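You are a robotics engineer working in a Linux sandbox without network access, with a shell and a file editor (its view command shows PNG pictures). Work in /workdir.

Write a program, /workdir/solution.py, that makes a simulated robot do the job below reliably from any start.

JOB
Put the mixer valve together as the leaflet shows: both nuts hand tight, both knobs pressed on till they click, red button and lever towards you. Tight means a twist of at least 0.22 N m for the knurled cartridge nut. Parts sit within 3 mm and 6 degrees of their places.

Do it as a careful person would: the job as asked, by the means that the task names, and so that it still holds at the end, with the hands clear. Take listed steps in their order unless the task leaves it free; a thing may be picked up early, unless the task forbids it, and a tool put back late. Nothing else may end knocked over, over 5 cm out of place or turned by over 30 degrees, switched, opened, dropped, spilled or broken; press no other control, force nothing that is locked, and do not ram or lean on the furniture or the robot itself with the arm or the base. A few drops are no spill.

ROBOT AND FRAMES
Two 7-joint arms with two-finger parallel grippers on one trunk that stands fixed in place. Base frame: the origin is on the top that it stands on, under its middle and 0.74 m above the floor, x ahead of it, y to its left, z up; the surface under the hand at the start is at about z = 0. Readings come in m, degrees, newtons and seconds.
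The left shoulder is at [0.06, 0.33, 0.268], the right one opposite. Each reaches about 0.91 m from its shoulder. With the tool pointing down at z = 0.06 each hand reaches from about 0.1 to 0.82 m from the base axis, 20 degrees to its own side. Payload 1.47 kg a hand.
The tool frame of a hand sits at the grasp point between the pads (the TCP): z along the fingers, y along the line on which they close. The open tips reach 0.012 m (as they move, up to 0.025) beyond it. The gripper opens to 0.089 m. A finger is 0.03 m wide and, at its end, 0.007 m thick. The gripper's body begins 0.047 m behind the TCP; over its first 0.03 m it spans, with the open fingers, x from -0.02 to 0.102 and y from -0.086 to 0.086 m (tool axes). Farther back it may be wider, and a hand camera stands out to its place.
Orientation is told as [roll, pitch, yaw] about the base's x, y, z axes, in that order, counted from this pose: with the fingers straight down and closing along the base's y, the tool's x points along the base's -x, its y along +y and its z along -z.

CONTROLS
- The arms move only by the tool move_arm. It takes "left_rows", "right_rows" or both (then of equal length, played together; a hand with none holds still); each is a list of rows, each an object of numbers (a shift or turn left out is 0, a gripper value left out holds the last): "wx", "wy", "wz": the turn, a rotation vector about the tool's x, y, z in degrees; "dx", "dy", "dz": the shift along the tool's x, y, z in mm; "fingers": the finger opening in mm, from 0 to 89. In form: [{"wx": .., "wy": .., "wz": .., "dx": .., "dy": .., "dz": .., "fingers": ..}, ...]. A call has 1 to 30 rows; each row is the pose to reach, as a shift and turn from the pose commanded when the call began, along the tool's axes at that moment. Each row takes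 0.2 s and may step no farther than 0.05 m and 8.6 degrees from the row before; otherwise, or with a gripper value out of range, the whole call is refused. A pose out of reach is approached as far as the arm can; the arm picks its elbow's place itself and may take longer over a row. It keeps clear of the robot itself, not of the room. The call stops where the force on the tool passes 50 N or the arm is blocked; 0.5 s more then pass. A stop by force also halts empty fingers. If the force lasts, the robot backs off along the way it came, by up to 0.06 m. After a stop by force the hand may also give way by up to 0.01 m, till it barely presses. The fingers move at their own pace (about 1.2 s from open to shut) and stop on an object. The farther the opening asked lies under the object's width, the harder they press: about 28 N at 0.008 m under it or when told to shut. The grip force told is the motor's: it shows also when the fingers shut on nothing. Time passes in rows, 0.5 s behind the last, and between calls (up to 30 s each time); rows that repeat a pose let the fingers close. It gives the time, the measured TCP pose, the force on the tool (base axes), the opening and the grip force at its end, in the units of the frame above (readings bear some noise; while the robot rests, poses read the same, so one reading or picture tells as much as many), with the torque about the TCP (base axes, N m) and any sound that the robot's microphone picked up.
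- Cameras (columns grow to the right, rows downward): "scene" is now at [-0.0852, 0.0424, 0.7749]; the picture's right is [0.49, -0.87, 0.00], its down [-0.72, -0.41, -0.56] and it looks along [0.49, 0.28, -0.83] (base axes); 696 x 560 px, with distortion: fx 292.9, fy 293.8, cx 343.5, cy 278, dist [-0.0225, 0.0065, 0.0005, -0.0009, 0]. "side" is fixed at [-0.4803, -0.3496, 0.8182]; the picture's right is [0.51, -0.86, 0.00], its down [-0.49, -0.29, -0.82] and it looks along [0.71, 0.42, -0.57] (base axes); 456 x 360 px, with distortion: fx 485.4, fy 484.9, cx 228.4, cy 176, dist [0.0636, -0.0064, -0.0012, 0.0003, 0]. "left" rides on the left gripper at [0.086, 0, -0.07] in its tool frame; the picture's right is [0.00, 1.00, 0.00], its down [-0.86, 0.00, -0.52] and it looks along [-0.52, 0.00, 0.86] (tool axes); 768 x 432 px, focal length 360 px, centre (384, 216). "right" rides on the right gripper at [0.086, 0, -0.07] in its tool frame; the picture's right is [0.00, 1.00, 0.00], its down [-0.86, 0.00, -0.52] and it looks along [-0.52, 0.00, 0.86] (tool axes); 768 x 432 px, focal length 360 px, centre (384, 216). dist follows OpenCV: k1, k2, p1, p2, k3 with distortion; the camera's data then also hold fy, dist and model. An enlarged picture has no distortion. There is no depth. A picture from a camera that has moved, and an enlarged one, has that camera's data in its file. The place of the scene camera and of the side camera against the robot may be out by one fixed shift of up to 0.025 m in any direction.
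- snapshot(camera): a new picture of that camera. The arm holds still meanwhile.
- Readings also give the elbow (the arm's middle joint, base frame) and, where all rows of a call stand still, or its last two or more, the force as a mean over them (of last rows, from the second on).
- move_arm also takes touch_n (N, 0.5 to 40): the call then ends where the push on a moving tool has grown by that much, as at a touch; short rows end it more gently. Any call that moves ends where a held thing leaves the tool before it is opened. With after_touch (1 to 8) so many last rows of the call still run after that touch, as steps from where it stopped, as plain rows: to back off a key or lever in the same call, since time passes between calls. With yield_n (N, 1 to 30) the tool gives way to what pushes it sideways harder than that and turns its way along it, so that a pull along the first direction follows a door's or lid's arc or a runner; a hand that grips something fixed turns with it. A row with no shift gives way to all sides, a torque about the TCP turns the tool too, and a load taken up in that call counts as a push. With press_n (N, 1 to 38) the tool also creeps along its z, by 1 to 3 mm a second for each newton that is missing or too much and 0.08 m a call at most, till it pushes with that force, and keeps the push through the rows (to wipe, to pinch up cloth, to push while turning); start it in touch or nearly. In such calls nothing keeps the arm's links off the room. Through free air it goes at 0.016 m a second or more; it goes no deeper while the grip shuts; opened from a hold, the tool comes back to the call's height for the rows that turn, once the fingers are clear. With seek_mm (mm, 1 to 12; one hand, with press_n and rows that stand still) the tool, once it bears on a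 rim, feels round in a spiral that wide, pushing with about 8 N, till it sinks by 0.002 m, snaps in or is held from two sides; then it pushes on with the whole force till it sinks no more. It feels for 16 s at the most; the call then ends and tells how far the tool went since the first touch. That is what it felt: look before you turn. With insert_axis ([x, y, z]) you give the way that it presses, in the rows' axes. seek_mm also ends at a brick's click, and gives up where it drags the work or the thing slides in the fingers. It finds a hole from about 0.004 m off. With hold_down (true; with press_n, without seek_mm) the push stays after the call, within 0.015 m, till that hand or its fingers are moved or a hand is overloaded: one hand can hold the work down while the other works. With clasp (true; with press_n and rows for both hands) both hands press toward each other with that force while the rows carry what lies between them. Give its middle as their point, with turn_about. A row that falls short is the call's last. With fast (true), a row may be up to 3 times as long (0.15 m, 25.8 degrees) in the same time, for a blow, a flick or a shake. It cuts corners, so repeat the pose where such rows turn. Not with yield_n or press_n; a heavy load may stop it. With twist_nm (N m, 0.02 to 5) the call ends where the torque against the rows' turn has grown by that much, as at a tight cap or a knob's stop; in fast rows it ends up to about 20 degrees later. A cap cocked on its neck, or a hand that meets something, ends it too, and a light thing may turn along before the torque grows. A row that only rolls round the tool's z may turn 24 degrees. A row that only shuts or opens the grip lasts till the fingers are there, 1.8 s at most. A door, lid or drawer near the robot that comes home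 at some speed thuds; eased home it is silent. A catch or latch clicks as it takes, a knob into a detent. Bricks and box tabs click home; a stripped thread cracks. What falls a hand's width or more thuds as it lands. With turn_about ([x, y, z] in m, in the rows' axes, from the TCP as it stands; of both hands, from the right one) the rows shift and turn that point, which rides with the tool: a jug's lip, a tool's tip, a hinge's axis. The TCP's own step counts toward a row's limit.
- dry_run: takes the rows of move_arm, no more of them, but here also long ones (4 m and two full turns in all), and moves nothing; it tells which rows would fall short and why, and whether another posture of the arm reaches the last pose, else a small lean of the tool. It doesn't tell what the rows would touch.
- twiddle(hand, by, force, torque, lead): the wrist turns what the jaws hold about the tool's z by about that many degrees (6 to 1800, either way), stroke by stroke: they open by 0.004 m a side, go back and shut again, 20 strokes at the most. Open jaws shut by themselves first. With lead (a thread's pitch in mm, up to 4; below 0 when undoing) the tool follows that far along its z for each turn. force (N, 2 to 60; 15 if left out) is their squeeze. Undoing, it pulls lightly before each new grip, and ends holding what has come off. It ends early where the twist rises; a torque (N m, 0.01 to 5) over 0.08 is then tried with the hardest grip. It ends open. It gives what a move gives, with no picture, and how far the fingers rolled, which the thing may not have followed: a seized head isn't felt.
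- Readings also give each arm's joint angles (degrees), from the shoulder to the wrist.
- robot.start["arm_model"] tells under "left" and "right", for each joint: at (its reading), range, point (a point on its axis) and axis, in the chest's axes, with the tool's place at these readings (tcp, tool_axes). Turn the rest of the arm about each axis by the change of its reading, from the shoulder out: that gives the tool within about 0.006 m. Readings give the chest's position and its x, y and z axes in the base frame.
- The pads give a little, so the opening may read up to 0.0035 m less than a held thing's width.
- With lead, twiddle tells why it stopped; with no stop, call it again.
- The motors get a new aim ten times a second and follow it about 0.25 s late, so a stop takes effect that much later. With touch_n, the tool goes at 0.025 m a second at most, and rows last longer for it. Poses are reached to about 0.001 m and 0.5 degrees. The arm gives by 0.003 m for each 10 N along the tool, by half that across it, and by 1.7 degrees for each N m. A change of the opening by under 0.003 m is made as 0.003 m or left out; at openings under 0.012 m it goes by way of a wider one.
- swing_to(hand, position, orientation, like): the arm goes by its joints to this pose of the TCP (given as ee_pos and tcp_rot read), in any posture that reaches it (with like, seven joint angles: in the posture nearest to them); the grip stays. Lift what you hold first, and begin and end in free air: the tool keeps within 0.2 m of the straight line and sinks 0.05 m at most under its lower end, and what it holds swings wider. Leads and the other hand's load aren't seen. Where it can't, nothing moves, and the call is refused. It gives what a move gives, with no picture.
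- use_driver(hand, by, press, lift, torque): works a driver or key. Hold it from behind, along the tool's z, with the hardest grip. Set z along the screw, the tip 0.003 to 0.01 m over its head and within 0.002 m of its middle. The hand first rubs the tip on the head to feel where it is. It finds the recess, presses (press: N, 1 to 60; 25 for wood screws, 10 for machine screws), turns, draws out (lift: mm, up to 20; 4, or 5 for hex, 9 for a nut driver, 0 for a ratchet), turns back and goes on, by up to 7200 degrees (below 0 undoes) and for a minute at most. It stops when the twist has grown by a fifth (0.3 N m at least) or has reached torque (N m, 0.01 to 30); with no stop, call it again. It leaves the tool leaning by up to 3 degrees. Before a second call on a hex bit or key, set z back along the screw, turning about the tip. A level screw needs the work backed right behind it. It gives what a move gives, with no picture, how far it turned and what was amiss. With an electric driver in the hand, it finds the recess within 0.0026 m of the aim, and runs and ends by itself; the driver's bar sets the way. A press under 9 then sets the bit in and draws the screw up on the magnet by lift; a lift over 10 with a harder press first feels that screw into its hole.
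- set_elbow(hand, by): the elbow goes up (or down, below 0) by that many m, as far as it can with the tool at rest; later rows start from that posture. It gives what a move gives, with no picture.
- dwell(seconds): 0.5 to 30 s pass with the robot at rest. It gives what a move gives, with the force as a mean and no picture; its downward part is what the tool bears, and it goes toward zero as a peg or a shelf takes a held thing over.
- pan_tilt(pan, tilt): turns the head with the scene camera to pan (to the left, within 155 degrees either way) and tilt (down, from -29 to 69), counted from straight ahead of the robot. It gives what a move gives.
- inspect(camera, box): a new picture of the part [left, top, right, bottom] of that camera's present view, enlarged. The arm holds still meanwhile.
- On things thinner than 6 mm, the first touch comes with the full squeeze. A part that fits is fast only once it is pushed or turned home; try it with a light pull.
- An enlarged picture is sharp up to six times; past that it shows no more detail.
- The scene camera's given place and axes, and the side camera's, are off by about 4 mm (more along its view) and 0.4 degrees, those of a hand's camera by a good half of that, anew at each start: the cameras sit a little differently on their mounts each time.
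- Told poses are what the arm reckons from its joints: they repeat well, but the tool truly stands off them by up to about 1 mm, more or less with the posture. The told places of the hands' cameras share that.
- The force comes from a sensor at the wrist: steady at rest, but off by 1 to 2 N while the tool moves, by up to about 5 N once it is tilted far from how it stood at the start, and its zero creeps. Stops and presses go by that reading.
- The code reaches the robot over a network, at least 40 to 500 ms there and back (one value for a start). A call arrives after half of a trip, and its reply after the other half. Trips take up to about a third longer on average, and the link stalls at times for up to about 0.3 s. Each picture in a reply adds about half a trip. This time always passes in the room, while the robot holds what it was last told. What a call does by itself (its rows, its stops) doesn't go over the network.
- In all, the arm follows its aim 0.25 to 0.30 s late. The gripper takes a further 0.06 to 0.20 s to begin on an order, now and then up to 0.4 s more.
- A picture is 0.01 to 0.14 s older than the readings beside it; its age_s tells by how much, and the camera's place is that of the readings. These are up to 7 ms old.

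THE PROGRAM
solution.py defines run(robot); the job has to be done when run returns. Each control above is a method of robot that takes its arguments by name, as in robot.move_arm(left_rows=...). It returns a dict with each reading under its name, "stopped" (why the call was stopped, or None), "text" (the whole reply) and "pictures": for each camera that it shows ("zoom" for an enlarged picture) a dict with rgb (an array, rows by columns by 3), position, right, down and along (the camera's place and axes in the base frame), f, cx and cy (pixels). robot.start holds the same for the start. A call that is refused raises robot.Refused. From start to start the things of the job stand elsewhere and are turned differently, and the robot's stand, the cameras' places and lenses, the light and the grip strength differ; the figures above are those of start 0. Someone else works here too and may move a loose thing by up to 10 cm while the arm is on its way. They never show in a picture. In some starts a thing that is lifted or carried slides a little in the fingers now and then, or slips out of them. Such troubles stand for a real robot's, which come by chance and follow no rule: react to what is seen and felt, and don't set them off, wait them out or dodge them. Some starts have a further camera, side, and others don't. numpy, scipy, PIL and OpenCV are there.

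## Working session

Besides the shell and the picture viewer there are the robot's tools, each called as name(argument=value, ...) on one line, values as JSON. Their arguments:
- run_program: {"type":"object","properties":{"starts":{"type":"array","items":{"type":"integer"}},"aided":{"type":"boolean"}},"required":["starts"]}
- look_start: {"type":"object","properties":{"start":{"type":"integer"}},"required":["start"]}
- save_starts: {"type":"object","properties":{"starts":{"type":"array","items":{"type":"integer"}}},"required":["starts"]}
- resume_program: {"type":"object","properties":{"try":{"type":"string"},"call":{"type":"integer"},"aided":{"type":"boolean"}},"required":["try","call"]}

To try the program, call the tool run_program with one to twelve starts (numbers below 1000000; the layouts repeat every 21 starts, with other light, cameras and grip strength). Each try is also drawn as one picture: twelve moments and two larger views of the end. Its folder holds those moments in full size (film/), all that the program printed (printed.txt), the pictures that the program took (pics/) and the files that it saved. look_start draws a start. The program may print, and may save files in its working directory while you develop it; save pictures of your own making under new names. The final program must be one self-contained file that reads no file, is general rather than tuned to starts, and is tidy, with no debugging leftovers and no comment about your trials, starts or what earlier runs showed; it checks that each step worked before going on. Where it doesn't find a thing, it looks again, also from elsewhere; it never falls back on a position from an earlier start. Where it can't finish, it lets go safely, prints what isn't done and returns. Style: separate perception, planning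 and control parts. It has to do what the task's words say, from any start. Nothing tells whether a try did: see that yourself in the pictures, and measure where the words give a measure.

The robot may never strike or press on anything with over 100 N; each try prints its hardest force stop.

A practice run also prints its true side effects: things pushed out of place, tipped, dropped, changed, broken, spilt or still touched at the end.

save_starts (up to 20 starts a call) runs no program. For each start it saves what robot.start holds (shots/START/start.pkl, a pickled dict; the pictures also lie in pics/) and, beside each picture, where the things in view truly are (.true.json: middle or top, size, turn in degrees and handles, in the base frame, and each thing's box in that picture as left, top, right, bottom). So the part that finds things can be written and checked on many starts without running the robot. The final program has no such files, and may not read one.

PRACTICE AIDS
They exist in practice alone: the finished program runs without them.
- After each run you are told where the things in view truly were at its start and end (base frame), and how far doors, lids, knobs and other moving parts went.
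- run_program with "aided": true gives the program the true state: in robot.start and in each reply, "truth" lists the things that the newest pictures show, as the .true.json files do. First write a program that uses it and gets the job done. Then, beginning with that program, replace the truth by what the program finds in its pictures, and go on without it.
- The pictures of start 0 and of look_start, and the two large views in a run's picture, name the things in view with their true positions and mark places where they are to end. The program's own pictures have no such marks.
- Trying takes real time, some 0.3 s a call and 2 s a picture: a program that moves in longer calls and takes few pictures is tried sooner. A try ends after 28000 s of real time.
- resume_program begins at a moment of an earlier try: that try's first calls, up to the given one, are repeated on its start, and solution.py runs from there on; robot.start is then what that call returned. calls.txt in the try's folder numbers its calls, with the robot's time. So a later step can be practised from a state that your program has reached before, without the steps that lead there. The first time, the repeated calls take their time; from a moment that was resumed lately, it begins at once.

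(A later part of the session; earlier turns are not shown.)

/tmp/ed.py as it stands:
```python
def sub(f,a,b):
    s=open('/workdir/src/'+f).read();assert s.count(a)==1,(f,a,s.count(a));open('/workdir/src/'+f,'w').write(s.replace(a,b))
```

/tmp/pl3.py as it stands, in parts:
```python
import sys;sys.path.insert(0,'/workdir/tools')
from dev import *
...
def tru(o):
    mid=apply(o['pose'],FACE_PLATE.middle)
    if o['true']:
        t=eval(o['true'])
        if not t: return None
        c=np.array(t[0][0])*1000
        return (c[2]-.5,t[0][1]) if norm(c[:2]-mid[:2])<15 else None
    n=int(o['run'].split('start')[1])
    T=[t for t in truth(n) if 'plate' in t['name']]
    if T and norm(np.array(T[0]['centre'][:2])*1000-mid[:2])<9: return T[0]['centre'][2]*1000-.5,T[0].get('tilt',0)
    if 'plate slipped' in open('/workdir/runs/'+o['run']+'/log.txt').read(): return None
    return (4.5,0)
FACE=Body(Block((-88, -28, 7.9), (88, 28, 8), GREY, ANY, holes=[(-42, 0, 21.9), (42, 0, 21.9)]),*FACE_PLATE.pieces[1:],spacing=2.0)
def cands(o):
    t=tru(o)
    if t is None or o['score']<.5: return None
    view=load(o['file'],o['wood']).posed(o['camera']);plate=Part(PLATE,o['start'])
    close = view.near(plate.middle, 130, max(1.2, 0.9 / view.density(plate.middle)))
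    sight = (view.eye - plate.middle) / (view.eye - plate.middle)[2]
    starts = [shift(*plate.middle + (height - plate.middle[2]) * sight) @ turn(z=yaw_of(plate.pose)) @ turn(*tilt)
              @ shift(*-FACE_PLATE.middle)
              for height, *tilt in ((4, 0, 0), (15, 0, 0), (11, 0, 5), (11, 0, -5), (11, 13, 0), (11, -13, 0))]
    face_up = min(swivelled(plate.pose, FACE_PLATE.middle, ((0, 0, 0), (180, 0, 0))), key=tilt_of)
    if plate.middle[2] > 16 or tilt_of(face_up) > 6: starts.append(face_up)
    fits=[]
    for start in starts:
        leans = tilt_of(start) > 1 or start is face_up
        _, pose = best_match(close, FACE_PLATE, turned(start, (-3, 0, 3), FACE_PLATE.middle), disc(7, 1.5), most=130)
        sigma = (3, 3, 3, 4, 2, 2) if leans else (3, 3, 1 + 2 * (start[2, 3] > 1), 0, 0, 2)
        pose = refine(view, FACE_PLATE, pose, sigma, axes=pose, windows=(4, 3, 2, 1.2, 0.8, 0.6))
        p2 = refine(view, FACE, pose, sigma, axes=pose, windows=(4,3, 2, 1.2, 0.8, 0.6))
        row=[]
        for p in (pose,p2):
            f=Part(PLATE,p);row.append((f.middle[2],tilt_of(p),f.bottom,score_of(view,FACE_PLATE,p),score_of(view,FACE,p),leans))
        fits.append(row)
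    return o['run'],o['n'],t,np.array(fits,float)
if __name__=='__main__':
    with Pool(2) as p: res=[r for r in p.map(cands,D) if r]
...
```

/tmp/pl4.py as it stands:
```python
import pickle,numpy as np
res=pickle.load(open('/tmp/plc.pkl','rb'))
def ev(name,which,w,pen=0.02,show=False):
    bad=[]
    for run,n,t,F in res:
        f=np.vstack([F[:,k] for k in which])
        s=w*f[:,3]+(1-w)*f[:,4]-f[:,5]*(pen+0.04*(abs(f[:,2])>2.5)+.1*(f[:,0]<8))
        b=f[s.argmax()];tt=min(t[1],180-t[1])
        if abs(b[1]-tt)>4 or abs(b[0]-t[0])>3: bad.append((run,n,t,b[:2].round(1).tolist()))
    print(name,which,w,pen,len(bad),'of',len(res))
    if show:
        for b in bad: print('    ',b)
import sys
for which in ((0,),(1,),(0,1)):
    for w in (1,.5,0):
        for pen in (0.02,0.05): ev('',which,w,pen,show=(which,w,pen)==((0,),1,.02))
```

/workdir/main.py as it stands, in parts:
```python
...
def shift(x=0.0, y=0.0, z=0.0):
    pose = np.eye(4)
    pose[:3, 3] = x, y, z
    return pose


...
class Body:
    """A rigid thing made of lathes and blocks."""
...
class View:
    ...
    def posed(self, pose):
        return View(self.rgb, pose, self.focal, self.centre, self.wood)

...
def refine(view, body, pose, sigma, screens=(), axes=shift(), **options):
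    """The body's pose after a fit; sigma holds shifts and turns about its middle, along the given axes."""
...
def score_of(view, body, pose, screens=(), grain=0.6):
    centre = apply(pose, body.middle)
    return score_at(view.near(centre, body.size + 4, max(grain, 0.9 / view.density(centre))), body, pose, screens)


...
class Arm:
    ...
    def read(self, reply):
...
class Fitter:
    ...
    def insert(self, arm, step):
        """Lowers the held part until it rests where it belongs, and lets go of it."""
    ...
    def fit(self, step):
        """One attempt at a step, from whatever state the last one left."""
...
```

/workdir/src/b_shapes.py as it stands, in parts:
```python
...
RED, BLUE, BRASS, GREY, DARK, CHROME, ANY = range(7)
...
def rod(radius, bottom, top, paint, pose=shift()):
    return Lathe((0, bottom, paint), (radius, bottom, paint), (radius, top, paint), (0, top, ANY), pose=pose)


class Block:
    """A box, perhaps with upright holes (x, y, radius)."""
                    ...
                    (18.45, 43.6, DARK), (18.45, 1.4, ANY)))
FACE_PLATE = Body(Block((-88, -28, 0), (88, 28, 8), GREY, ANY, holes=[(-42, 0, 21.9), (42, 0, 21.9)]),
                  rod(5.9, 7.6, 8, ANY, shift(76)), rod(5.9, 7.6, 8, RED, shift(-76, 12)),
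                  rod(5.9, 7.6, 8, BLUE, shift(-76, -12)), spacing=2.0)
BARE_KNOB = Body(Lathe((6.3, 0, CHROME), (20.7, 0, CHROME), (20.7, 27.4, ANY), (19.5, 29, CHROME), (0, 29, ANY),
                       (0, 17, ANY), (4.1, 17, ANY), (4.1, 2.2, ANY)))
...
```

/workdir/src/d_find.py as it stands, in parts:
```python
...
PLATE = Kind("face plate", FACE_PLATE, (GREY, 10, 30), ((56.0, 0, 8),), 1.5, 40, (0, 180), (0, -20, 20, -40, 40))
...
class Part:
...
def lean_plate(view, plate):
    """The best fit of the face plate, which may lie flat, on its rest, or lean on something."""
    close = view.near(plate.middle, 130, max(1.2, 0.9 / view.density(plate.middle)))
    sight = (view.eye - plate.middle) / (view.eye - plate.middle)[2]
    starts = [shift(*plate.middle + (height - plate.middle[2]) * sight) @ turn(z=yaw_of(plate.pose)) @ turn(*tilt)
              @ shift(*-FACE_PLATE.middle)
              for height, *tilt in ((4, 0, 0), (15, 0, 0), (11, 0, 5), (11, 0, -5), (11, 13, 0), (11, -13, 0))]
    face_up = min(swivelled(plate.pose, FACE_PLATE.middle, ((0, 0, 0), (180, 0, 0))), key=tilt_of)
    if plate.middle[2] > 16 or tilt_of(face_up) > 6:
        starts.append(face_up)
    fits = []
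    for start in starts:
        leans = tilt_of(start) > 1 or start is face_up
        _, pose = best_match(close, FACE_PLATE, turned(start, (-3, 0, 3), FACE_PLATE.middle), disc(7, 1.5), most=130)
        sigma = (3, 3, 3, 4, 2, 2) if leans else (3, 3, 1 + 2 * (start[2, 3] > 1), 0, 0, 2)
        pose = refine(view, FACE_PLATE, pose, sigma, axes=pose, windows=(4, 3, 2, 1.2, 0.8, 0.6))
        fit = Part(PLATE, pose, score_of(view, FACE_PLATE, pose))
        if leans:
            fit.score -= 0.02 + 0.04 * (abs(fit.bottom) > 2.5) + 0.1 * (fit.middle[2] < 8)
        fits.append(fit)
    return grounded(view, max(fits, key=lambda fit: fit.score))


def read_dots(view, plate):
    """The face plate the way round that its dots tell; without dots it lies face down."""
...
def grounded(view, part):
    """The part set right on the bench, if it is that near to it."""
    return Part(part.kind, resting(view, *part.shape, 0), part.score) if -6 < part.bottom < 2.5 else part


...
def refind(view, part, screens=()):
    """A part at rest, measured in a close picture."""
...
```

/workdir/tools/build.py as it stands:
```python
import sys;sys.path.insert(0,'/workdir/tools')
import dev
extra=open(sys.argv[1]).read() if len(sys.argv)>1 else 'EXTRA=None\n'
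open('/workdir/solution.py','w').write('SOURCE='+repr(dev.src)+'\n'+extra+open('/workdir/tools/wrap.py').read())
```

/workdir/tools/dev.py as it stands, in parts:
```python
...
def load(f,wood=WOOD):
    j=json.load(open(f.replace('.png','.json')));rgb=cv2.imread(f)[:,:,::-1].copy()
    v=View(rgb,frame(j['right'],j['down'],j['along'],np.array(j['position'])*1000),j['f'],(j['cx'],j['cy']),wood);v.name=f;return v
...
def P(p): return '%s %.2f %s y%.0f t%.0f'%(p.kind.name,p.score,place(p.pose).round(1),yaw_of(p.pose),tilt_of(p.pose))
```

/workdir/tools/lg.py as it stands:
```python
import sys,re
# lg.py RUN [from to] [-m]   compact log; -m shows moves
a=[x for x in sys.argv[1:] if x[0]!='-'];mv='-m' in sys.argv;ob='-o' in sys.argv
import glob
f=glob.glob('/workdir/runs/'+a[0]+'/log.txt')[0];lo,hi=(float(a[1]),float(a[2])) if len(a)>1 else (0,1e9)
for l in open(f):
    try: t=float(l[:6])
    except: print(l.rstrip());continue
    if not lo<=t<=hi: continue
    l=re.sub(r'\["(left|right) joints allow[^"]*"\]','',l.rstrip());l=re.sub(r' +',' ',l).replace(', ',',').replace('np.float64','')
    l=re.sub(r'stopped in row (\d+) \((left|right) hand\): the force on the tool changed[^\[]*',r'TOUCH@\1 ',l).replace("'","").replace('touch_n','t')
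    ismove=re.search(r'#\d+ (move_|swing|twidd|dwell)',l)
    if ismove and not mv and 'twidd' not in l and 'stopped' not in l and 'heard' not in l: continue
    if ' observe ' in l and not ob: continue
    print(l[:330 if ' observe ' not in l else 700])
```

```bash
cd /workdir; sed -i "s/t=eval(o\['true'\])/t=eval(o['true'][o['true'].index('['):])/" /tmp/pl3.py; time python3 /tmp/pl3.py; python3 /tmp/pl4.py
```

```text
264
 (0,) 1 0.02 22 of 264
     ('025_start14', 266, (np.float64(14.5), 156), [9.7, 0.0])
     ('025_start16', 129, (np.float64(28.5), 16), [31.5, 18.8])
     ('025_start3', 156, (np.float64(29.5), 5), [24.2, 0.0])
     ('025_start3', 191, (np.float64(23.5), 165), [14.5, 15.2])
     ('025_start3', 215, (np.float64(23.5), 165), [4.3, 0.0])
     ('025_start3', 224, (np.float64(23.5), 165), [4.7, 0.0])
     ('025_start3', 250, (np.float64(23.5), 165), [3.8, 0.0])
     ('025_start3', 259, (np.float64(23.5), 165), [3.9, 0.0])
     ('025_start3', 287, (np.float64(23.5), 165), [24.5, 34.7])
     ('025_start3', 291, (np.float64(23.5), 165), [13.9, 5.7])
     ('025_start3', 296, (np.float64(23.5), 165), [4.2, 0.0])
     ('027_start9', 482, (np.float64(10.5), 13), [8.2, 6.1])
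     ('027_start9', 490, (np.float64(10.5), 13), [8.5, 6.9])
     ('027_start9', 617, (np.float64(4.5), 0), [0.3, 0.0])
     ('028_start204', 209, (12.5, 0), [8.8, 0.0])
     ('028_start209', 195, (4.5, 0), [10.5, 4.3])
     ('029_start11', 79, (np.float64(4.5), 0), [8.3, 2.6])
     ('030_start219', 217, (10.5, 13), [2.7, 0.0])
     ('031_start230', 196, (4.5, 0), [12.1, 8.1])
     ('034_start251', 185, (4.5, 0), [9.4, 4.3])
     ('034_start288', 221, (4.5, 0), [8.3, 9.1])
     ('034_start288', 232, (4.5, 0), [8.7, 8.4])
 (0,) 1 0.05 29 of 264
 (0,) 0.5 0.02 22 of 264
 (0,) 0.5 0.05 26 of 264
 (0,) 0 0.02 22 of 264
 (0,) 0 0.05 24 of 264
 (1,) 1 0.02 19 of 264
 (1,) 1 0.05 28 of 264
 (1,) 0.5 0.02 19 of 264
 (1,) 0.5 0.05 25 of 264
 (1,) 0 0.02 19 of 264
 (1,) 0 0.05 24 of 264
 (0, 1) 1 0.02 20 of 264
 (0, 1) 1 0.05 28 of 264
 (0, 1) 0.5 0.02 20 of 264
 (0, 1) 0.5 0.05 26 of 264
 (0, 1) 0 0.02 20 of 264
 (0, 1) 0 0.05 26 of 264
real	2m24.963s
user	4m44.532s
sys	0m1.426s
```

```bash
cd /workdir; cat >> /tmp/pl4.py <<'EOF'
print('=====')
ev('',(1,),0,0.02,True)
np.set_printoptions(precision=2,suppress=True,linewidth=200)
for run,n,t,F in res:
    if (run,n) in (('034_start288',221),('034_start288',232)): print(run,n,t);print(F.reshape(len(F),-1)[:,[0,1,3,4,6,7,9,10]])
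EOF
python3 /tmp/pl4.py | sed -n '/=====/,$p' | grep -v 025_start3
```

```text
=====
 (1,) 0 0.02 19 of 264
     ('027_start9', 482, (np.float64(10.5), 13), [11.2, 0.0])
     ('027_start9', 490, (np.float64(10.5), 13), [12.2, 0.0])
     ('027_start9', 617, (np.float64(4.5), 0), [0.0, 0.0])
     ('028_start209', 195, (4.5, 0), [10.5, 4.1])
     ('029_start1', 70, (np.float64(12.5), 6), [16.6, 6.7])
     ('029_start1', 84, (np.float64(12.5), 5), [16.0, 6.3])
     ('029_start1', 105, (np.float64(12.5), 5), [16.2, 6.4])
     ('029_start1', 218, (np.float64(11.5), 16), [11.8, 11.9])
     ('029_start11', 222, (np.float64(11.5), 15), [10.0, 10.4])
     ('029_start11', 238, (np.float64(11.5), 15), [9.3, 9.6])
     ('029_start17', 58, (np.float64(11.5), 16), [12.1, 12.0])
     ('030_start219', 217, (10.5, 13), [2.3, 0.0])
     ('031_start230', 196, (4.5, 0), [10.7, 3.9])
     ('034_start251', 185, (4.5, 0), [10.7, 3.7])
034_start288 221 (4.5, 0)
[[5.09 0.   0.75 0.76 5.68 0.   0.8  0.81]
 [6.22 0.   0.72 0.76 5.83 0.   0.82 0.83]
 [7.33 1.91 0.64 0.66 6.25 0.71 0.71 0.77]
 [5.98 0.49 0.73 0.79 5.85 0.82 0.74 0.78]
 [8.5  8.75 0.75 0.75 6.37 2.53 0.82 0.84]
 [8.27 9.06 0.78 0.82 5.95 2.49 0.75 0.79]]
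034_start288 232 (4.5, 0)
[[5.43 0.   0.74 0.75 6.25 0.   0.79 0.81]
 [7.58 0.   0.69 0.73 6.49 0.   0.8  0.82]
 [8.11 2.22 0.6  0.65 7.59 1.09 0.65 0.68]
 [6.8  0.86 0.76 0.79 6.49 1.15 0.76 0.78]
 [9.47 9.47 0.73 0.75 7.12 2.8  0.81 0.84]
 [9.34 8.93 0.72 0.74 6.85 3.13 0.78 0.83]
 [8.67 8.44 0.79 0.79 7.09 2.72 0.81 0.84]]
```

```bash
cd /workdir; python3 - <<'EOF'
s=open('/tmp/pl3.py').read()
s=s.replace("""        pose = refine(view, FACE_PLATE, pose, sigma, axes=pose, windows=(4, 3, 2, 1.2, 0.8, 0.6))
        p2 = refine(view, FACE, pose, sigma, axes=pose, windows=(4,3, 2, 1.2, 0.8, 0.6))
""","""        p0=pose
        pose = refine(view, FACE_PLATE, pose, sigma, axes=pose, windows=(4, 3, 2, 1.2, 0.8, 0.6))
        p2 = refine(view, FACE_PLATE, pose, sigma, axes=pose, windows=(4,3, 2, 1.2, 0.8, 0.6))
        p3 = refine(view, MARKS, pose, sigma, axes=pose, windows=(4,3, 2, 1.2))
        p3 = refine(view, FACE_PLATE, p3, sigma, axes=pose, windows=(1.2, 0.8, 0.6))
        p4 = refine(view, FACE, p0, sigma, axes=p0, windows=(4,3, 2, 1.2))
        p4 = refine(view, FACE_PLATE, p4, sigma, axes=p4, windows=(2,1.2, 0.8, 0.6))
""").replace("for p in (pose,p2)","for p in (pose,p2,p3,p4)").replace("score_of(view,FACE,p)","score_of(view,MARKS,p)")
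s=s.replace("def cands","MARKS=Body(*FACE_PLATE.pieces[1:],*[rod(21.9,7.9,8,ANY,shift(x)) for x in (-42,42)],spacing=1.0)\ndef cands")
s=s.replace("    T=[t for","    if n%21==20: return (10.5,4) if norm(mid[:2]-[258,277])<9 else None\n    T=[t for")
open('/tmp/pl3.py','w').write(s)
s=open('/tmp/pl4.py').read().split('import sys')[0]
s+='''
res=[r for r in res if r[0]!='025_start3']
for which in ((0,),(1,),(2,),(3,),(0,2),(0,3)):
    for w in (1,.7,.5): ev('',which,w,0.02)
'''
open('/tmp/pl4.py','w').write(s)
EOF
time python3 /tmp/pl3.py; python3 /tmp/pl4.py
```

```text
264
 (0,) 1 0.02 11 of 249
 (0,) 0.7 0.02 6 of 249
 (0,) 0.5 0.02 6 of 249
 (1,) 1 0.02 8 of 249
 (1,) 0.7 0.02 6 of 249
 (1,) 0.5 0.02 6 of 249
 (2,) 1 0.02 9 of 249
 (2,) 0.7 0.02 6 of 249
 (2,) 0.5 0.02 6 of 249
 (3,) 1 0.02 9 of 249
 (3,) 0.7 0.02 8 of 249
 (3,) 0.5 0.02 7 of 249
 (0, 2) 1 0.02 12 of 249
 (0, 2) 0.7 0.02 6 of 249
 (0, 2) 0.5 0.02 6 of 249
 (0, 3) 1 0.02 11 of 249
 (0, 3) 0.7 0.02 7 of 249
 (0, 3) 0.5 0.02 6 of 249
real	3m57.706s
user	7m40.434s
sys	0m1.432s
```

```bash
cd /workdir; cat >> /tmp/pl4.py <<'EOF'
print('=====')
ev('',(0,),.6,0.02,True);ev('',(2,),.6,0.02,True)
def err(which,w):
    e=[]
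    for run,n,t,F in res:
        f=np.vstack([F[:,k] for k in which]);s=w*f[:,3]+(1-w)*f[:,4]-f[:,5]*(.02+0.04*(abs(f[:,2])>2.5)+.1*(f[:,0]<8))
        b=f[s.argmax()];e.append((abs(b[1]-min(t[1],180-t[1])),abs(b[0]-t[0])))
    print(which,w,np.percentile(e,[50,90,97],axis=0).T.round(1).tolist())
for a in (((0,),1),((0,),.6),((2,),.6),((1,),.6)): err(*a)
EOF
python3 /tmp/pl4.py | sed -n '/=====/,$p'
```

```text
=====
 (0,) 0.6 0.02 6 of 249
     ('025_start16', 129, (np.float64(28.5), 16), [31.5, 18.8])
     ('027_start9', 482, (np.float64(10.5), 13), [8.2, 6.1])
     ('027_start9', 490, (np.float64(10.5), 13), [8.5, 6.9])
     ('027_start9', 617, (np.float64(4.5), 0), [0.3, 0.0])
     ('028_start204', 209, (12.5, 0), [8.8, 0.0])
     ('030_start219', 217, (10.5, 13), [2.7, 0.0])
 (2,) 0.6 0.02 6 of 249
     ('027_start9', 482, (np.float64(10.5), 13), [8.2, 0.0])
     ('027_start9', 490, (np.float64(10.5), 13), [8.5, 0.0])
     ('027_start9', 617, (np.float64(4.5), 0), [0.1, 0.0])
     ('028_start204', 209, (12.5, 0), [9.4, 0.0])
     ('029_start1', 132, (np.float64(12.5), 5), [6.1, 0.0])
     ('030_start219', 217, (10.5, 13), [1.8, 0.0])
(0,) 1 [[0.0, 1.0, 3.2], [0.4, 1.5, 2.7]]
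(0,) 0.6 [[0.0, 0.8, 2.0], [0.4, 1.3, 2.0]]
(2,) 0.6 [[0.0, 0.8, 1.5], [0.5, 1.3, 2.0]]
(1,) 0.6 [[0.0, 0.8, 1.9], [0.5, 1.2, 2.0]]
```

```bash
cd /workdir; cat >> /tmp/pl4.py <<'EOF'
print('#####')
for k in (0.3,.45,.65,1):
    bad=0;e=[]
    for run,n,t,F in res:
        f=F[:,0];s=f[:,3]+k*f[:,4]-f[:,5]*(.02+0.04*(abs(f[:,2])>2.5)+.1*(f[:,0]<8))
        b=f[s.argmax()];e.append((abs(b[1]-min(t[1],180-t[1])),abs(b[0]-t[0])));bad+=e[-1][0]>4 or e[-1][1]>3
    print(k,bad,np.percentile(e,[50,90,97],axis=0).T.round(1).tolist())
EOF
python3 /tmp/pl4.py | sed -n '/#####/,$p'; python3 tools/lg.py 030_start219 470 500 | grep -v " fallen " | cut -c1-200 | head -8;  python3 tools/lg.py 028_start204 | grep "#209" | cut -c1-200
```

```text
#####
0.3 7 [[0.0, 0.9, 2.1], [0.4, 1.3, 2.1]]
0.45 6 [[0.0, 0.9, 2.0], [0.4, 1.3, 2.0]]
0.65 7 [[0.0, 0.8, 2.0], [0.4, 1.3, 2.0]]
1 7 [[0.0, 0.8, 2.0], [0.4, 1.3, 2.0]]
 471.0 #210 plan_travel 1.1s [2,4]
 482.9 #217 refind face plate 0.77 [308.1,316.2,0.0] y-161.3 t0.0 was face plate 0.77 [308.8,317.0,-0.0] y-161.3 t0.0
 482.9 #217 plan_grasp 0.1s (right,86.42,detours 1,[270.2,303.4,23.1],lean 0,[72,53,0,72,0,55,-127])
 494.8 #223 in hand 1.7s face plate 0.34 change [-2.06 0.24 -0.08] [ 0.13 -0.3 -0.52] hold [-42.08 0.24 23.21]
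 494.8 #223 plan_set_down 0.8s (right,112.24,detours 0,[166.7,98.2,23.5],lean 0,[76,16,0,135,0,28,-30])
 512.7 #209 refind face plate 0.97 [209.2,341.3,4.8] y137.7 t0.0 was face plate 0.96 [209.4,341.0,5.2] y137.7 t0.0
 512.7 #209 plan_grasp 0.5s (right,125.52,detours 1,[224.0,327.8,27.9],lean 0,[96,61,-35,65,34,63,103])
```

```bash
cd /workdir; python3 - <<'EOF'
import sys;sys.path.insert(0,'/tmp')
from ed import sub
sub('b_shapes.py','''FACE_PLATE = Body(Block((-88, -28, 0), (88, 28, 8), GREY, ANY, holes=[(-42, 0, 21.9), (42, 0, 21.9)]),
                  rod(5.9, 7.6, 8, ANY, shift(76)), rod(5.9, 7.6, 8, RED, shift(-76, 12)),
                  rod(5.9, 7.6, 8, BLUE, shift(-76, -12)), spacing=2.0)
''','''HOLES = ((-42, 0, 21.9), (42, 0, 21.9))
DOTS = [rod(5.9, 7.6, 8, paint, shift(x, y)) for x, y, paint in ((76, 0, ANY), (-76, 12, RED), (-76, -12, BLUE))]
FACE_PLATE = Body(Block((-88, -28, 0), (88, 28, 8), GREY, ANY, holes=HOLES), *DOTS, spacing=2.0)
PLATE_MARKS = Body(*DOTS, *[rod(radius, 7.9, 8, ANY, shift(x, y)) for x, y, radius in HOLES], spacing=1.0)
''')
sub('d_find.py','''    """The best fit of the face plate, which may lie flat, on its rest, or lean on something."""''','''    """The best fit of the face plate, which may lie flat, on its rest, or lean on something.

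    Its dots and holes weigh extra, as a shadow along its side can pass for the lower edge of a leaning plate.
    """''')
sub('d_find.py','''    return grounded(view, max(fits, key=lambda fit: fit.score))


def read_dots''','''    return grounded(view, max(fits, key=lambda fit: fit.score + 0.5 * score_of(view, PLATE_MARKS, fit.pose)))


def read_dots''')
EOF
python3 tools/build.py
cat > /tmp/pl5.py <<'EOF'
import sys;sys.path.insert(0,'/workdir/tools')
from dev import *
for o in pickle.load(open('/tmp/plates.pkl','rb')):
    if o['run'] in('034_start288','031_start224','030_start220','031_start225'):
        v=load(o['file'],o['wood']).posed(o['camera'])
        print(o['run'],o['n'],P(refind(v,Part(PLATE,o['start']))),'| was',P(Part(PLATE,o['pose'],o['score'])))
EOF
python3 /tmp/pl5.py
```

```text
030_start220 183 face plate 0.84 [289.6 328.4   9. ] y-56 t6 | was face plate 0.84 [289.6 328.4   9. ] y-56 t6
031_start224 179 face plate 0.83 [206.5 174.    6.8] y-72 t14 | was face plate 0.78 [206.2 174.9   5.5] y-72 t10
031_start224 194 face plate 0.81 [119.6 132.1   0. ] y-68 t0 | was face plate 0.81 [119.6 132.1   0. ] y-68 t0
031_start225 185 face plate 0.97 [212.  339.5   9.4] y138 t0 | was face plate 0.97 [212.  339.5   9.4] y138 t0
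031_start225 261 face plate 0.92 [162.2  20.8   0. ] y-105 t0 | was face plate 0.92 [162.2  20.8   0. ] y-105 t0
034_start288 144 face plate 0.92 [211.4 340.5   9.1] y138 t0 | was face plate 0.92 [211.4 340.5   9.1] y138 t0
034_start288 148 face plate 0.97 [211.1 340.3   9.2] y138 t0 | was face plate 0.97 [211.1 340.3   9.2] y138 t0
034_start288 221 face plate 0.73 [ 233.  -133.2    0. ] y-135 t0 | was face plate 0.77 [ 231.2 -134.     4.8] y-135 t9
034_start288 232 face plate 0.71 [ 235.1 -135.5    0. ] y-134 t0 | was face plate 0.79 [ 234.5 -136.7    4.6] y-134 t8
034_start288 245 face plate 0.89 [ 251.6 -150.9    0. ] y-133 t0 | was face plate 0.89 [ 250.8 -151.5    0. ] y-133 t0
```

```bash
cd /workdir; python3 tools/build.py; cp main.py solution.py; wc solution.py; head -40 solution.py; python3 -c "import ast;ast.parse(open('solution.py').read())"; grep -n "open(\|import " solution.py
```

```text
  2562  15329 124538 solution.py
"""Assembles the mixer valve in the leaflet's order, with two arms and their cameras.

Lengths are in mm, angles in degrees, poses are 4 x 4 matrices in the base frame.
The valve's own frame has its origin on the bench under its middle, x from the red to the
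blue pipe end and y to the back. A part's frame has its origin in the middle of its foot.
"""
import itertools
from dataclasses import dataclass, replace
from functools import cached_property, lru_cache, partial

import cv2
import numpy as np
from scipy.optimize import least_squares
from scipy.sparse.csgraph import dijkstra
from scipy.spatial.distance import cdist
from scipy.spatial.transform import Rotation

cv2.setNumThreads(1)

# =============================================================================
# Geometry
# =============================================================================

UP = np.array([0.0, 0.0, 1.0])
inv = np.linalg.inv
norm = np.linalg.norm


def shift(x=0.0, y=0.0, z=0.0):
    pose = np.eye(4)
    pose[:3, 3] = x, y, z
    return pose


def turn(x=0.0, y=0.0, z=0.0):
    """The pose of a rotation vector."""
    pose = np.eye(4)
    pose[:3, :3] = Rotation.from_rotvec(np.radians([x, y, z])).as_matrix()
    return pose

7:import itertools
8:from dataclasses import dataclass, replace
9:from functools import cached_property, lru_cache, partial
11:import cv2
12:import numpy as np
13:from scipy.optimize import least_squares
14:from scipy.sparse.csgraph import dijkstra
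15:from scipy.spatial.distance import cdist
16:from scipy.spatial.transform import Rotation
```

run_program(starts=[400,401,402,403,404,405,406,407,408,409,410,411])

```text
start 400: the program ran to its end; ended at 644 s after 275 calls; force stops 0; side effects: none; picture: runs/035_start400/film.png
truly, at the start (base frame, m): white thermostatic cartridge middle [0.469, -0.523, 0.031], turned 147.0 degrees; chrome sleeve middle [0.166, -0.073, 0.023], turned -110.0 degrees; blue flow cartridge middle [0.034, -0.072, 0.031], turned -73.0 degrees; chrome sleeve middle [0.656, -0.38, 0.023], turned 143.0 degrees; red stop ring middle [0.321, 0.199, 0.005], turned -31.0 degrees; chrome face plate middle [0.205, -0.367, 0.005], turned -151.0 degrees; knurled cartridge nut middle [0.337, -0.039, 0.008], turned 8.0 degrees; temperature knob middle [0.092, -0.152, 0.015], turned 144.0 degrees; knurled cartridge nut middle [0.361, -0.348, 0.008], turned -97.0 degrees; lever knob middle [0.531, -0.339, 0.015], turned -75.0 degrees; leaflet middle [0.523, 0.001, 0.133], turned -49.0 degrees
truly, at the end (base frame, m): white thermostatic cartridge middle [0.324, -0.14, 0.079], turned -168.0 degrees; chrome sleeve middle [0.324, -0.141, 0.071], turned -140.0 degrees; blue flow cartridge middle [0.383, -0.199, 0.079], turned 63.0 degrees; chrome sleeve middle [0.383, -0.199, 0.071], turned 157.0 degrees; red stop ring middle [0.324, -0.14, 0.086], turned -45.0 degrees; chrome face plate middle [0.354, -0.17, 0.073], turned -45.0 degrees; knurled cartridge nut middle [0.383, -0.199, 0.074], turned -55.0 degrees; temperature knob middle [0.322, -0.142, 0.109], turned -46.0 degrees; knurled cartridge nut middle [0.324, -0.14, 0.074], turned -85.0 degrees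; lever knob middle [0.374, -0.209, 0.109], turned -44.0 degrees
The mixer valve is assembled.

start 401: the program ran to its end; ended at 762 s after 319 calls; force stops 0; side effects: none; picture: runs/035_start401/film.png
truly, at the start (base frame, m): white thermostatic cartridge middle [0.443, 0.078, 0.031], turned -45.0 degrees; chrome sleeve middle [0.365, 0.336, 0.023], turned 27.0 degrees; blue flow cartridge middle [0.575, 0.209, 0.031], turned -122.0 degrees; chrome sleeve middle [0.217, 0.02, 0.023], turned -15.0 degrees; red stop ring middle [0.138, 0.099, 0.005], turned 35.0 degrees; chrome face plate middle [0.224, 0.328, 0.005], turned -57.0 degrees; knurled cartridge nut middle [0.603, 0.275, 0.008], turned -178.0 degrees; temperature knob middle [0.527, 0.321, 0.015], turned -107.0 degrees; knurled cartridge nut middle [0.408, 0.268, 0.008], turned 157.0 degrees; lever knob middle [0.256, 0.126, 0.015], turned 82.0 degrees; leaflet middle [0.561, -0.051, 0.133], turned -143.0 degrees
truly, at the end (base frame, m): white thermostatic cartridge middle [0.425, 0.171, 0.079], turned -45.0 degrees; chrome sleeve middle [0.425, 0.171, 0.071], turned 13.0 degrees; blue flow cartridge middle [0.366, 0.112, 0.079], turned -167.0 degrees; chrome sleeve middle [0.366, 0.112, 0.071], turned -30.0 degrees; red stop ring middle [0.425, 0.171, 0.086], turned 5.0 degrees; chrome face plate middle [0.395, 0.142, 0.073], turned -135.0 degrees; knurled cartridge nut middle [0.426, 0.171, 0.074], turned -21.0 degrees; temperature knob middle [0.424, 0.173, 0.109], turned -135.0 degrees; knurled cartridge nut middle [0.366, 0.112, 0.074], turned -160.0 degrees; lever knob middle [0.357, 0.121, 0.109], turned -135.0 degrees
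The mixer valve is assembled.

start 402: the program ran to its end; ended at 591 s after 265 calls; force stops 0; side effects: none; picture: runs/035_start402/film.png
truly, at the start (base frame, m): white thermostatic cartridge middle [0.268, -0.041, 0.031], turned -121.0 degrees; chrome sleeve middle [0.651, 0.284, 0.023], turned -125.0 degrees; blue flow cartridge middle [0.534, 0.505, 0.031], turned -17.0 degrees; chrome sleeve middle [0.254, -0.126, 0.023], turned -19.0 degrees; red stop ring middle [0.36, 0.458, 0.005], turned 32.0 degrees; chrome face plate middle [0.155, 0.221, 0.005], turned 70.0 degrees; knurled cartridge nut middle [0.535, 0.305, 0.008], turned 80.0 degrees; temperature knob middle [0.34, 0.214, 0.015], turned -10.0 degrees; knurled cartridge nut middle [0.256, 0.34, 0.008], turned 95.0 degrees; lever knob middle [0.081, 0.08, 0.015], turned 163.0 degrees; leaflet middle [0.528, 0.022, 0.133], turned -133.0 degrees
truly, at the end (base frame, m): white thermostatic cartridge middle [0.426, 0.171, 0.079], turned -76.0 degrees; chrome sleeve middle [0.426, 0.171, 0.071], turned 130.0 degrees; blue flow cartridge middle [0.366, 0.111, 0.079], turned -62.0 degrees; chrome sleeve middle [0.367, 0.112, 0.071], turned 42.0 degrees; red stop ring middle [0.426, 0.171, 0.086], turned -58.0 degrees; chrome face plate middle [0.397, 0.142, 0.073], turned -135.0 degrees; knurled cartridge nut middle [0.366, 0.112, 0.074], turned 122.0 degrees; temperature knob middle [0.424, 0.173, 0.109], turned -134.0 degrees; knurled cartridge nut middle [0.426, 0.171, 0.074], turned 62.0 degrees; lever knob middle [0.357, 0.121, 0.109], turned -134.0 degrees
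The mixer valve is assembled.

start 403: the program ran to its end; ended at 561 s after 249 calls; force stops 0; side effects: none; picture: runs/035_start403/film.png
truly, at the start (base frame, m): white thermostatic cartridge middle [0.213, -0.148, 0.031], turned -20.0 degrees; chrome sleeve middle [0.602, 0.237, 0.023], turned 133.0 degrees; blue flow cartridge middle [0.393, 0.026, 0.031], turned -41.0 degrees; chrome sleeve middle [0.158, 0.054, 0.023], turned 27.0 degrees; red stop ring middle [0.618, 0.345, 0.005], turned 157.0 degrees; chrome face plate middle [0.234, 0.232, 0.011], turned -91.0 degrees; knurled cartridge nut middle [0.376, 0.293, 0.008], turned -115.0 degrees; temperature knob middle [0.431, 0.36, 0.015], turned 148.0 degrees; knurled cartridge nut middle [0.149, -0.137, 0.008], turned 56.0 degrees; lever knob middle [0.105, 0.145, 0.015], turned 164.0 degrees; leaflet middle [0.564, -0.05, 0.133], turned -126.0 degrees
truly, at the end (base frame, m): white thermostatic cartridge middle [0.391, 0.136, 0.079], turned 40.0 degrees; chrome sleeve middle [0.39, 0.135, 0.071], turned 73.0 degrees; blue flow cartridge middle [0.331, 0.076, 0.079], turned -41.0 degrees; chrome sleeve middle [0.331, 0.076, 0.071], turned 102.0 degrees; red stop ring middle [0.39, 0.135, 0.086], turned -144.0 degrees; chrome face plate middle [0.361, 0.107, 0.073], turned -135.0 degrees; knurled cartridge nut middle [0.39, 0.136, 0.074], turned 167.0 degrees; temperature knob middle [0.388, 0.137, 0.109], turned -133.0 degrees; knurled cartridge nut middle [0.331, 0.076, 0.074], turned 84.0 degrees; lever knob middle [0.321, 0.086, 0.109], turned -136.0 degrees
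The mixer valve is assembled.

start 404: the program ran to its end; ended at 706 s after 280 calls; force stops 0; side effects: none; picture: runs/035_start404/film.png
truly, at the start (base frame, m): white thermostatic cartridge middle [0.231, 0.161, 0.031], turned -136.0 degrees; chrome sleeve middle [0.407, 0.139, 0.023], turned -8.0 degrees; blue flow cartridge middle [0.099, 0.065, 0.031], turned 156.0 degrees; chrome sleeve middle [0.079, -0.224, 0.023], turned -83.0 degrees; red stop ring middle [0.473, 0.18, 0.005], turned 64.0 degrees; chrome face plate middle [0.24, 0.29, 0.005], turned -41.0 degrees; knurled cartridge nut middle [0.389, 0.24, 0.008], turned -122.0 degrees; temperature knob middle [0.342, 0.349, 0.015], turned -93.0 degrees; knurled cartridge nut middle [0.298, 0.006, 0.008], turned 91.0 degrees; lever knob middle [0.233, -0.071, 0.015], turned -144.0 degrees; leaflet middle [0.46, -0.068, 0.133], turned -133.0 degrees
truly, at the end (base frame, m): white thermostatic cartridge middle [0.284, 0.1, 0.079], turned -151.0 degrees; chrome sleeve middle [0.225, 0.041, 0.071], turned -45.0 degrees; blue flow cartridge middle [0.225, 0.041, 0.079], turned 141.0 degrees; chrome sleeve middle [0.284, 0.1, 0.071], turned 50.0 degrees; red stop ring middle [0.284, 0.1, 0.086], turned 79.0 degrees; chrome face plate middle [0.255, 0.071, 0.073], turned -135.0 degrees; knurled cartridge nut middle [0.284, 0.1, 0.074], turned -139.0 degrees; temperature knob middle [0.282, 0.102, 0.109], turned -135.0 degrees; knurled cartridge nut middle [0.225, 0.041, 0.074], turned 72.0 degrees; lever knob middle [0.215, 0.051, 0.109], turned -135.0 degrees; leaflet middle [0.46, -0.068, 0.133], turned -133.0 degrees
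The mixer valve is assembled.

start 405: the program ran to its end; ended at 627 s after 269 calls; force stops 0; side effects: none; picture: runs/035_start405/film.png
truly, at the start (base frame, m): white thermostatic cartridge middle [0.249, -0.009, 0.031], turned 112.0 degrees; chrome sleeve middle [0.449, 0.299, 0.023], turned 78.0 degrees; blue flow cartridge middle [0.391, 0.273, 0.031], turned 130.0 degrees; chrome sleeve middle [0.096, -0.019, 0.023], turned -18.0 degrees; red stop ring middle [0.541, 0.359, 0.005], turned 110.0 degrees; chrome face plate middle [0.243, 0.314, 0.005], turned 50.0 degrees; knurled cartridge nut middle [0.545, 0.275, 0.008], turned 44.0 degrees; temperature knob middle [0.392, 0.418, 0.015], turned -147.0 degrees; knurled cartridge nut middle [0.269, -0.155, 0.008], turned -110.0 degrees; lever knob middle [0.204, 0.164, 0.015], turned 47.0 degrees; leaflet middle [0.583, 0.025, 0.133], turned -122.0 degrees
truly, at the end (base frame, m): white thermostatic cartridge middle [0.426, 0.171, 0.079], turned 104.0 degrees; chrome sleeve middle [0.426, 0.171, 0.071], turned 81.0 degrees; blue flow cartridge middle [0.366, 0.111, 0.079], turned 115.0 degrees; chrome sleeve middle [0.366, 0.112, 0.071], turned -62.0 degrees; red stop ring middle [0.426, 0.171, 0.086], turned 35.0 degrees; chrome face plate middle [0.396, 0.142, 0.073], turned -135.0 degrees; knurled cartridge nut middle [0.426, 0.171, 0.074], turned 101.0 degrees; temperature knob middle [0.424, 0.173, 0.109], turned -136.0 degrees; knurled cartridge nut middle [0.366, 0.112, 0.074], turned -66.0 degrees; lever knob middle [0.357, 0.121, 0.109], turned -134.0 degrees
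The mixer valve is assembled.

start 406: the program ran to its end; ended at 638 s after 252 calls; force stops 0; side effects: none; picture: runs/035_start406/film.png
truly, at the start (base frame, m): white thermostatic cartridge middle [0.208, 0.266, 0.031], turned 86.0 degrees; chrome sleeve middle [0.606, 0.299, 0.023], turned 126.0 degrees; blue flow cartridge middle [0.406, 0.475, 0.031], turned 144.0 degrees; chrome sleeve middle [0.123, 0.198, 0.023], turned -7.0 degrees; red stop ring middle [0.403, 0.258, 0.005], turned -97.0 degrees; chrome face plate middle [0.314, 0.393, 0.005], turned -38.0 degrees; knurled cartridge nut middle [0.579, 0.236, 0.008], turned -126.0 degrees; temperature knob middle [0.683, 0.384, 0.015], turned -111.0 degrees; knurled cartridge nut middle [0.125, 0.056, 0.008], turned 168.0 degrees; lever knob middle [0.157, -0.033, 0.015], turned -52.0 degrees; leaflet middle [0.593, 0.02, 0.133], turned -141.0 degrees
truly, at the end (base frame, m): white thermostatic cartridge middle [0.426, 0.171, 0.079], turned 56.0 degrees; chrome sleeve middle [0.426, 0.171, 0.071], turned 111.0 degrees; blue flow cartridge middle [0.366, 0.111, 0.079], turned 69.0 degrees; chrome sleeve middle [0.366, 0.112, 0.071], turned -38.0 degrees; red stop ring middle [0.426, 0.172, 0.086], turned -97.0 degrees; chrome face plate middle [0.396, 0.141, 0.073], turned -135.0 degrees; knurled cartridge nut middle [0.366, 0.112, 0.074], turned 173.0 degrees; temperature knob middle [0.424, 0.173, 0.109], turned -135.0 degrees; knurled cartridge nut middle [0.426, 0.171, 0.074], turned -151.0 degrees; lever knob middle [0.357, 0.121, 0.109], turned -136.0 degrees
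The mixer valve is assembled.

start 407: the program ran to its end; ended at 657 s after 282 calls; force stops 0; side effects: none; picture: runs/035_start407/film.png
truly, at the start (base frame, m): white thermostatic cartridge middle [0.153, 0.255, 0.031], turned -141.0 degrees; chrome sleeve middle [0.5, 0.31, 0.023], turned -79.0 degrees; blue flow cartridge middle [0.473, 0.394, 0.031], turned -142.0 degrees; chrome sleeve middle [0.406, 0.043, 0.023], turned 122.0 degrees; red stop ring middle [0.757, 0.272, 0.005], turned 83.0 degrees; chrome face plate middle [0.269, 0.352, 0.005], turned 17.0 degrees; knurled cartridge nut middle [0.663, 0.216, 0.008], turned -133.0 degrees; temperature knob middle [0.595, 0.334, 0.015], turned -133.0 degrees; knurled cartridge nut middle [0.093, -0.064, 0.008], turned -169.0 degrees; lever knob middle [0.199, 0.01, 0.015], turned -44.0 degrees; leaflet middle [0.545, -0.042, 0.133], turned -134.0 degrees
truly, at the end (base frame, m): white thermostatic cartridge middle [0.426, 0.171, 0.079], turned 24.0 degrees; chrome sleeve middle [0.426, 0.17, 0.071], turned -109.0 degrees; chrome sleeve middle [0.366, 0.112, 0.071], turned 137.0 degrees; red stop ring middle [0.426, 0.171, 0.086], turned -157.0 degrees; chrome face plate middle [0.396, 0.141, 0.073], turned -135.0 degrees; knurled cartridge nut middle [0.366, 0.112, 0.074], turned -166.0 degrees; temperature knob middle [0.424, 0.173, 0.109], turned -135.0 degrees; knurled cartridge nut middle [0.426, 0.171, 0.074], turned -158.0 degrees; lever knob middle [0.357, 0.121, 0.109], turned -134.0 degrees
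The mixer valve is assembled.

start 408: the program ran to its end; ended at 624 s after 262 calls; force stops 0; side effects: none; picture: runs/035_start408/film.png
truly, at the start (base frame, m): white thermostatic cartridge middle [0.229, 0.128, 0.031], turned -66.0 degrees; chrome sleeve middle [0.586, 0.282, 0.023], turned -100.0 degrees; blue flow cartridge middle [0.701, 0.259, 0.031], turned -32.0 degrees; chrome sleeve middle [0.26, -0.043, 0.023], turned 123.0 degrees; red stop ring middle [0.593, 0.452, 0.005], turned 147.0 degrees; chrome face plate middle [0.312, 0.312, 0.011], turned -157.0 degrees; knurled cartridge nut middle [0.479, 0.378, 0.008], turned 127.0 degrees; temperature knob middle [0.53, 0.155, 0.015], turned -8.0 degrees; knurled cartridge nut middle [0.212, 0.206, 0.008], turned -83.0 degrees; lever knob middle [0.335, -0.216, 0.015], turned 106.0 degrees; leaflet middle [0.565, -0.029, 0.133], turned -136.0 degrees
truly, at the end (base frame, m): white thermostatic cartridge middle [0.426, 0.171, 0.079], turned -81.0 degrees; chrome sleeve middle [0.367, 0.112, 0.071], turned -54.0 degrees; blue flow cartridge middle [0.366, 0.111, 0.079], turned -62.0 degrees; chrome sleeve middle [0.427, 0.171, 0.071], turned 153.0 degrees; red stop ring middle [0.426, 0.171, 0.086], turned 172.0 degrees; chrome face plate middle [0.397, 0.142, 0.073], turned -135.0 degrees; knurled cartridge nut middle [0.366, 0.112, 0.074], turned 110.0 degrees; temperature knob middle [0.424, 0.173, 0.109], turned -134.0 degrees; knurled cartridge nut middle [0.426, 0.171, 0.074], turned -57.0 degrees; lever knob middle [0.357, 0.121, 0.109], turned -135.0 degrees
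The mixer valve is assembled.

start 409: the program ran to its end; ended at 667 s after 264 calls; force stops 0; side effects: none; picture: runs/035_start409/film.png
truly, at the start (base frame, m): white thermostatic cartridge middle [0.16, 0.109, 0.031], turned -11.0 degrees; chrome sleeve middle [0.589, 0.275, 0.023], turned 110.0 degrees; blue flow cartridge middle [0.461, 0.328, 0.031], turned 102.0 degrees; chrome sleeve middle [0.222, 0.245, 0.023], turned 51.0 degrees; red stop ring middle [0.644, 0.397, 0.005], turned 119.0 degrees; chrome face plate middle [0.29, 0.33, 0.012], turned -56.0 degrees; knurled cartridge nut middle [0.498, 0.379, 0.008], turned -70.0 degrees; temperature knob middle [0.704, 0.276, 0.015], turned -40.0 degrees; knurled cartridge nut middle [0.225, 0.041, 0.008], turned -95.0 degrees; lever knob middle [0.169, -0.08, 0.015], turned 101.0 degrees; leaflet middle [0.472, -0.089, 0.133], turned -116.0 degrees
truly, at the end (base frame, m): white thermostatic cartridge middle [0.426, 0.171, 0.079], turned -41.0 degrees; chrome sleeve middle [0.426, 0.17, 0.071], turned 107.0 degrees; blue flow cartridge middle [0.366, 0.111, 0.079], turned 72.0 degrees; chrome sleeve middle [0.366, 0.112, 0.071], turned 35.0 degrees; red stop ring middle [0.426, 0.171, 0.086], turned 59.0 degrees; chrome face plate middle [0.396, 0.141, 0.073], turned -135.0 degrees; knurled cartridge nut middle [0.426, 0.171, 0.074], turned -14.0 degrees; temperature knob middle [0.424, 0.173, 0.109], turned -134.0 degrees; knurled cartridge nut middle [0.366, 0.112, 0.074], turned -22.0 degrees; lever knob middle [0.357, 0.121, 0.109], turned -134.0 degrees
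The mixer valve is assembled.

start 410: the program ran to its end; ended at 640 s after 270 calls; force stops 0; side effects: none; picture: runs/035_start410/film.png
truly, at the start (base frame, m): white thermostatic cartridge middle [0.189, 0.021, 0.031], turned -81.0 degrees; chrome sleeve middle [0.275, 0.408, 0.023], turned -114.0 degrees; blue flow cartridge middle [0.308, 0.537, 0.031], turned 115.0 degrees; chrome sleeve middle [0.419, -0.164, 0.023], turned -4.0 degrees; red stop ring middle [0.204, 0.345, 0.005], turned 80.0 degrees; chrome face plate middle [0.255, 0.17, 0.017], turned -90.0 degrees; knurled cartridge nut middle [0.385, 0.453, 0.008], turned 77.0 degrees; temperature knob middle [0.156, 0.208, 0.015], turned -80.0 degrees; knurled cartridge nut middle [0.21, -0.104, 0.008], turned -135.0 degrees; lever knob middle [0.421, 0.004, 0.015], turned -1.0 degrees; leaflet middle [0.624, 0.215, 0.133], turned -96.0 degrees
truly, at the end (base frame, m): white thermostatic cartridge middle [0.38, 0.222, 0.079], turned -85.0 degrees; chrome sleeve middle [0.38, 0.139, 0.071], turned 30.0 degrees; blue flow cartridge middle [0.38, 0.138, 0.079], turned 40.0 degrees; chrome sleeve middle [0.38, 0.223, 0.071], turned 26.0 degrees; red stop ring middle [0.38, 0.223, 0.086], turned 65.0 degrees; chrome face plate middle [0.38, 0.18, 0.073], turned -90.0 degrees; knurled cartridge nut middle [0.38, 0.222, 0.074], turned 106.0 degrees; temperature knob middle [0.377, 0.222, 0.109], turned -90.0 degrees; knurled cartridge nut middle [0.38, 0.138, 0.074], turned -108.0 degrees; lever knob middle [0.366, 0.139, 0.109], turned -92.0 degrees
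The mixer valve is assembled.

start 411: the program ran to its end; ended at 581 s after 251 calls; force stops 0; side effects: none; picture: runs/035_start411/film.png
truly, at the start (base frame, m): white thermostatic cartridge middle [0.254, 0.044, 0.031], turned -48.0 degrees; chrome sleeve middle [0.667, 0.29, 0.023], turned -113.0 degrees; blue flow cartridge middle [0.578, 0.293, 0.031], turned 7.0 degrees; chrome sleeve middle [0.152, 0.034, 0.023], turned 68.0 degrees; red stop ring middle [0.291, 0.329, 0.005], turned 140.0 degrees; chrome face plate middle [0.24, 0.222, 0.012], turned -45.0 degrees; knurled cartridge nut middle [0.413, 0.317, 0.008], turned 173.0 degrees; temperature knob middle [0.568, 0.388, 0.015], turned -42.0 degrees; knurled cartridge nut middle [0.261, -0.058, 0.008], turned -113.0 degrees; lever knob middle [0.208, 0.128, 0.015], turned 45.0 degrees; leaflet middle [0.55, 0.006, 0.133], turned -130.0 degrees
truly, at the end (base frame, m): white thermostatic cartridge middle [0.426, 0.171, 0.079], turned -64.0 degrees; chrome sleeve middle [0.367, 0.112, 0.071], turned -113.0 degrees; blue flow cartridge middle [0.366, 0.111, 0.079], turned -23.0 degrees; chrome sleeve middle [0.426, 0.171, 0.071], turned 53.0 degrees; red stop ring middle [0.426, 0.171, 0.086], turned 125.0 degrees; chrome face plate middle [0.396, 0.141, 0.073], turned -135.0 degrees; knurled cartridge nut middle [0.366, 0.112, 0.074], turned 33.0 degrees; temperature knob middle [0.424, 0.173, 0.109], turned -135.0 degrees; knurled cartridge nut middle [0.426, 0.171, 0.074], turned -96.0 degrees; lever knob middle [0.357, 0.121, 0.109], turned -134.0 degrees
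The mixer valve is assembled.
```

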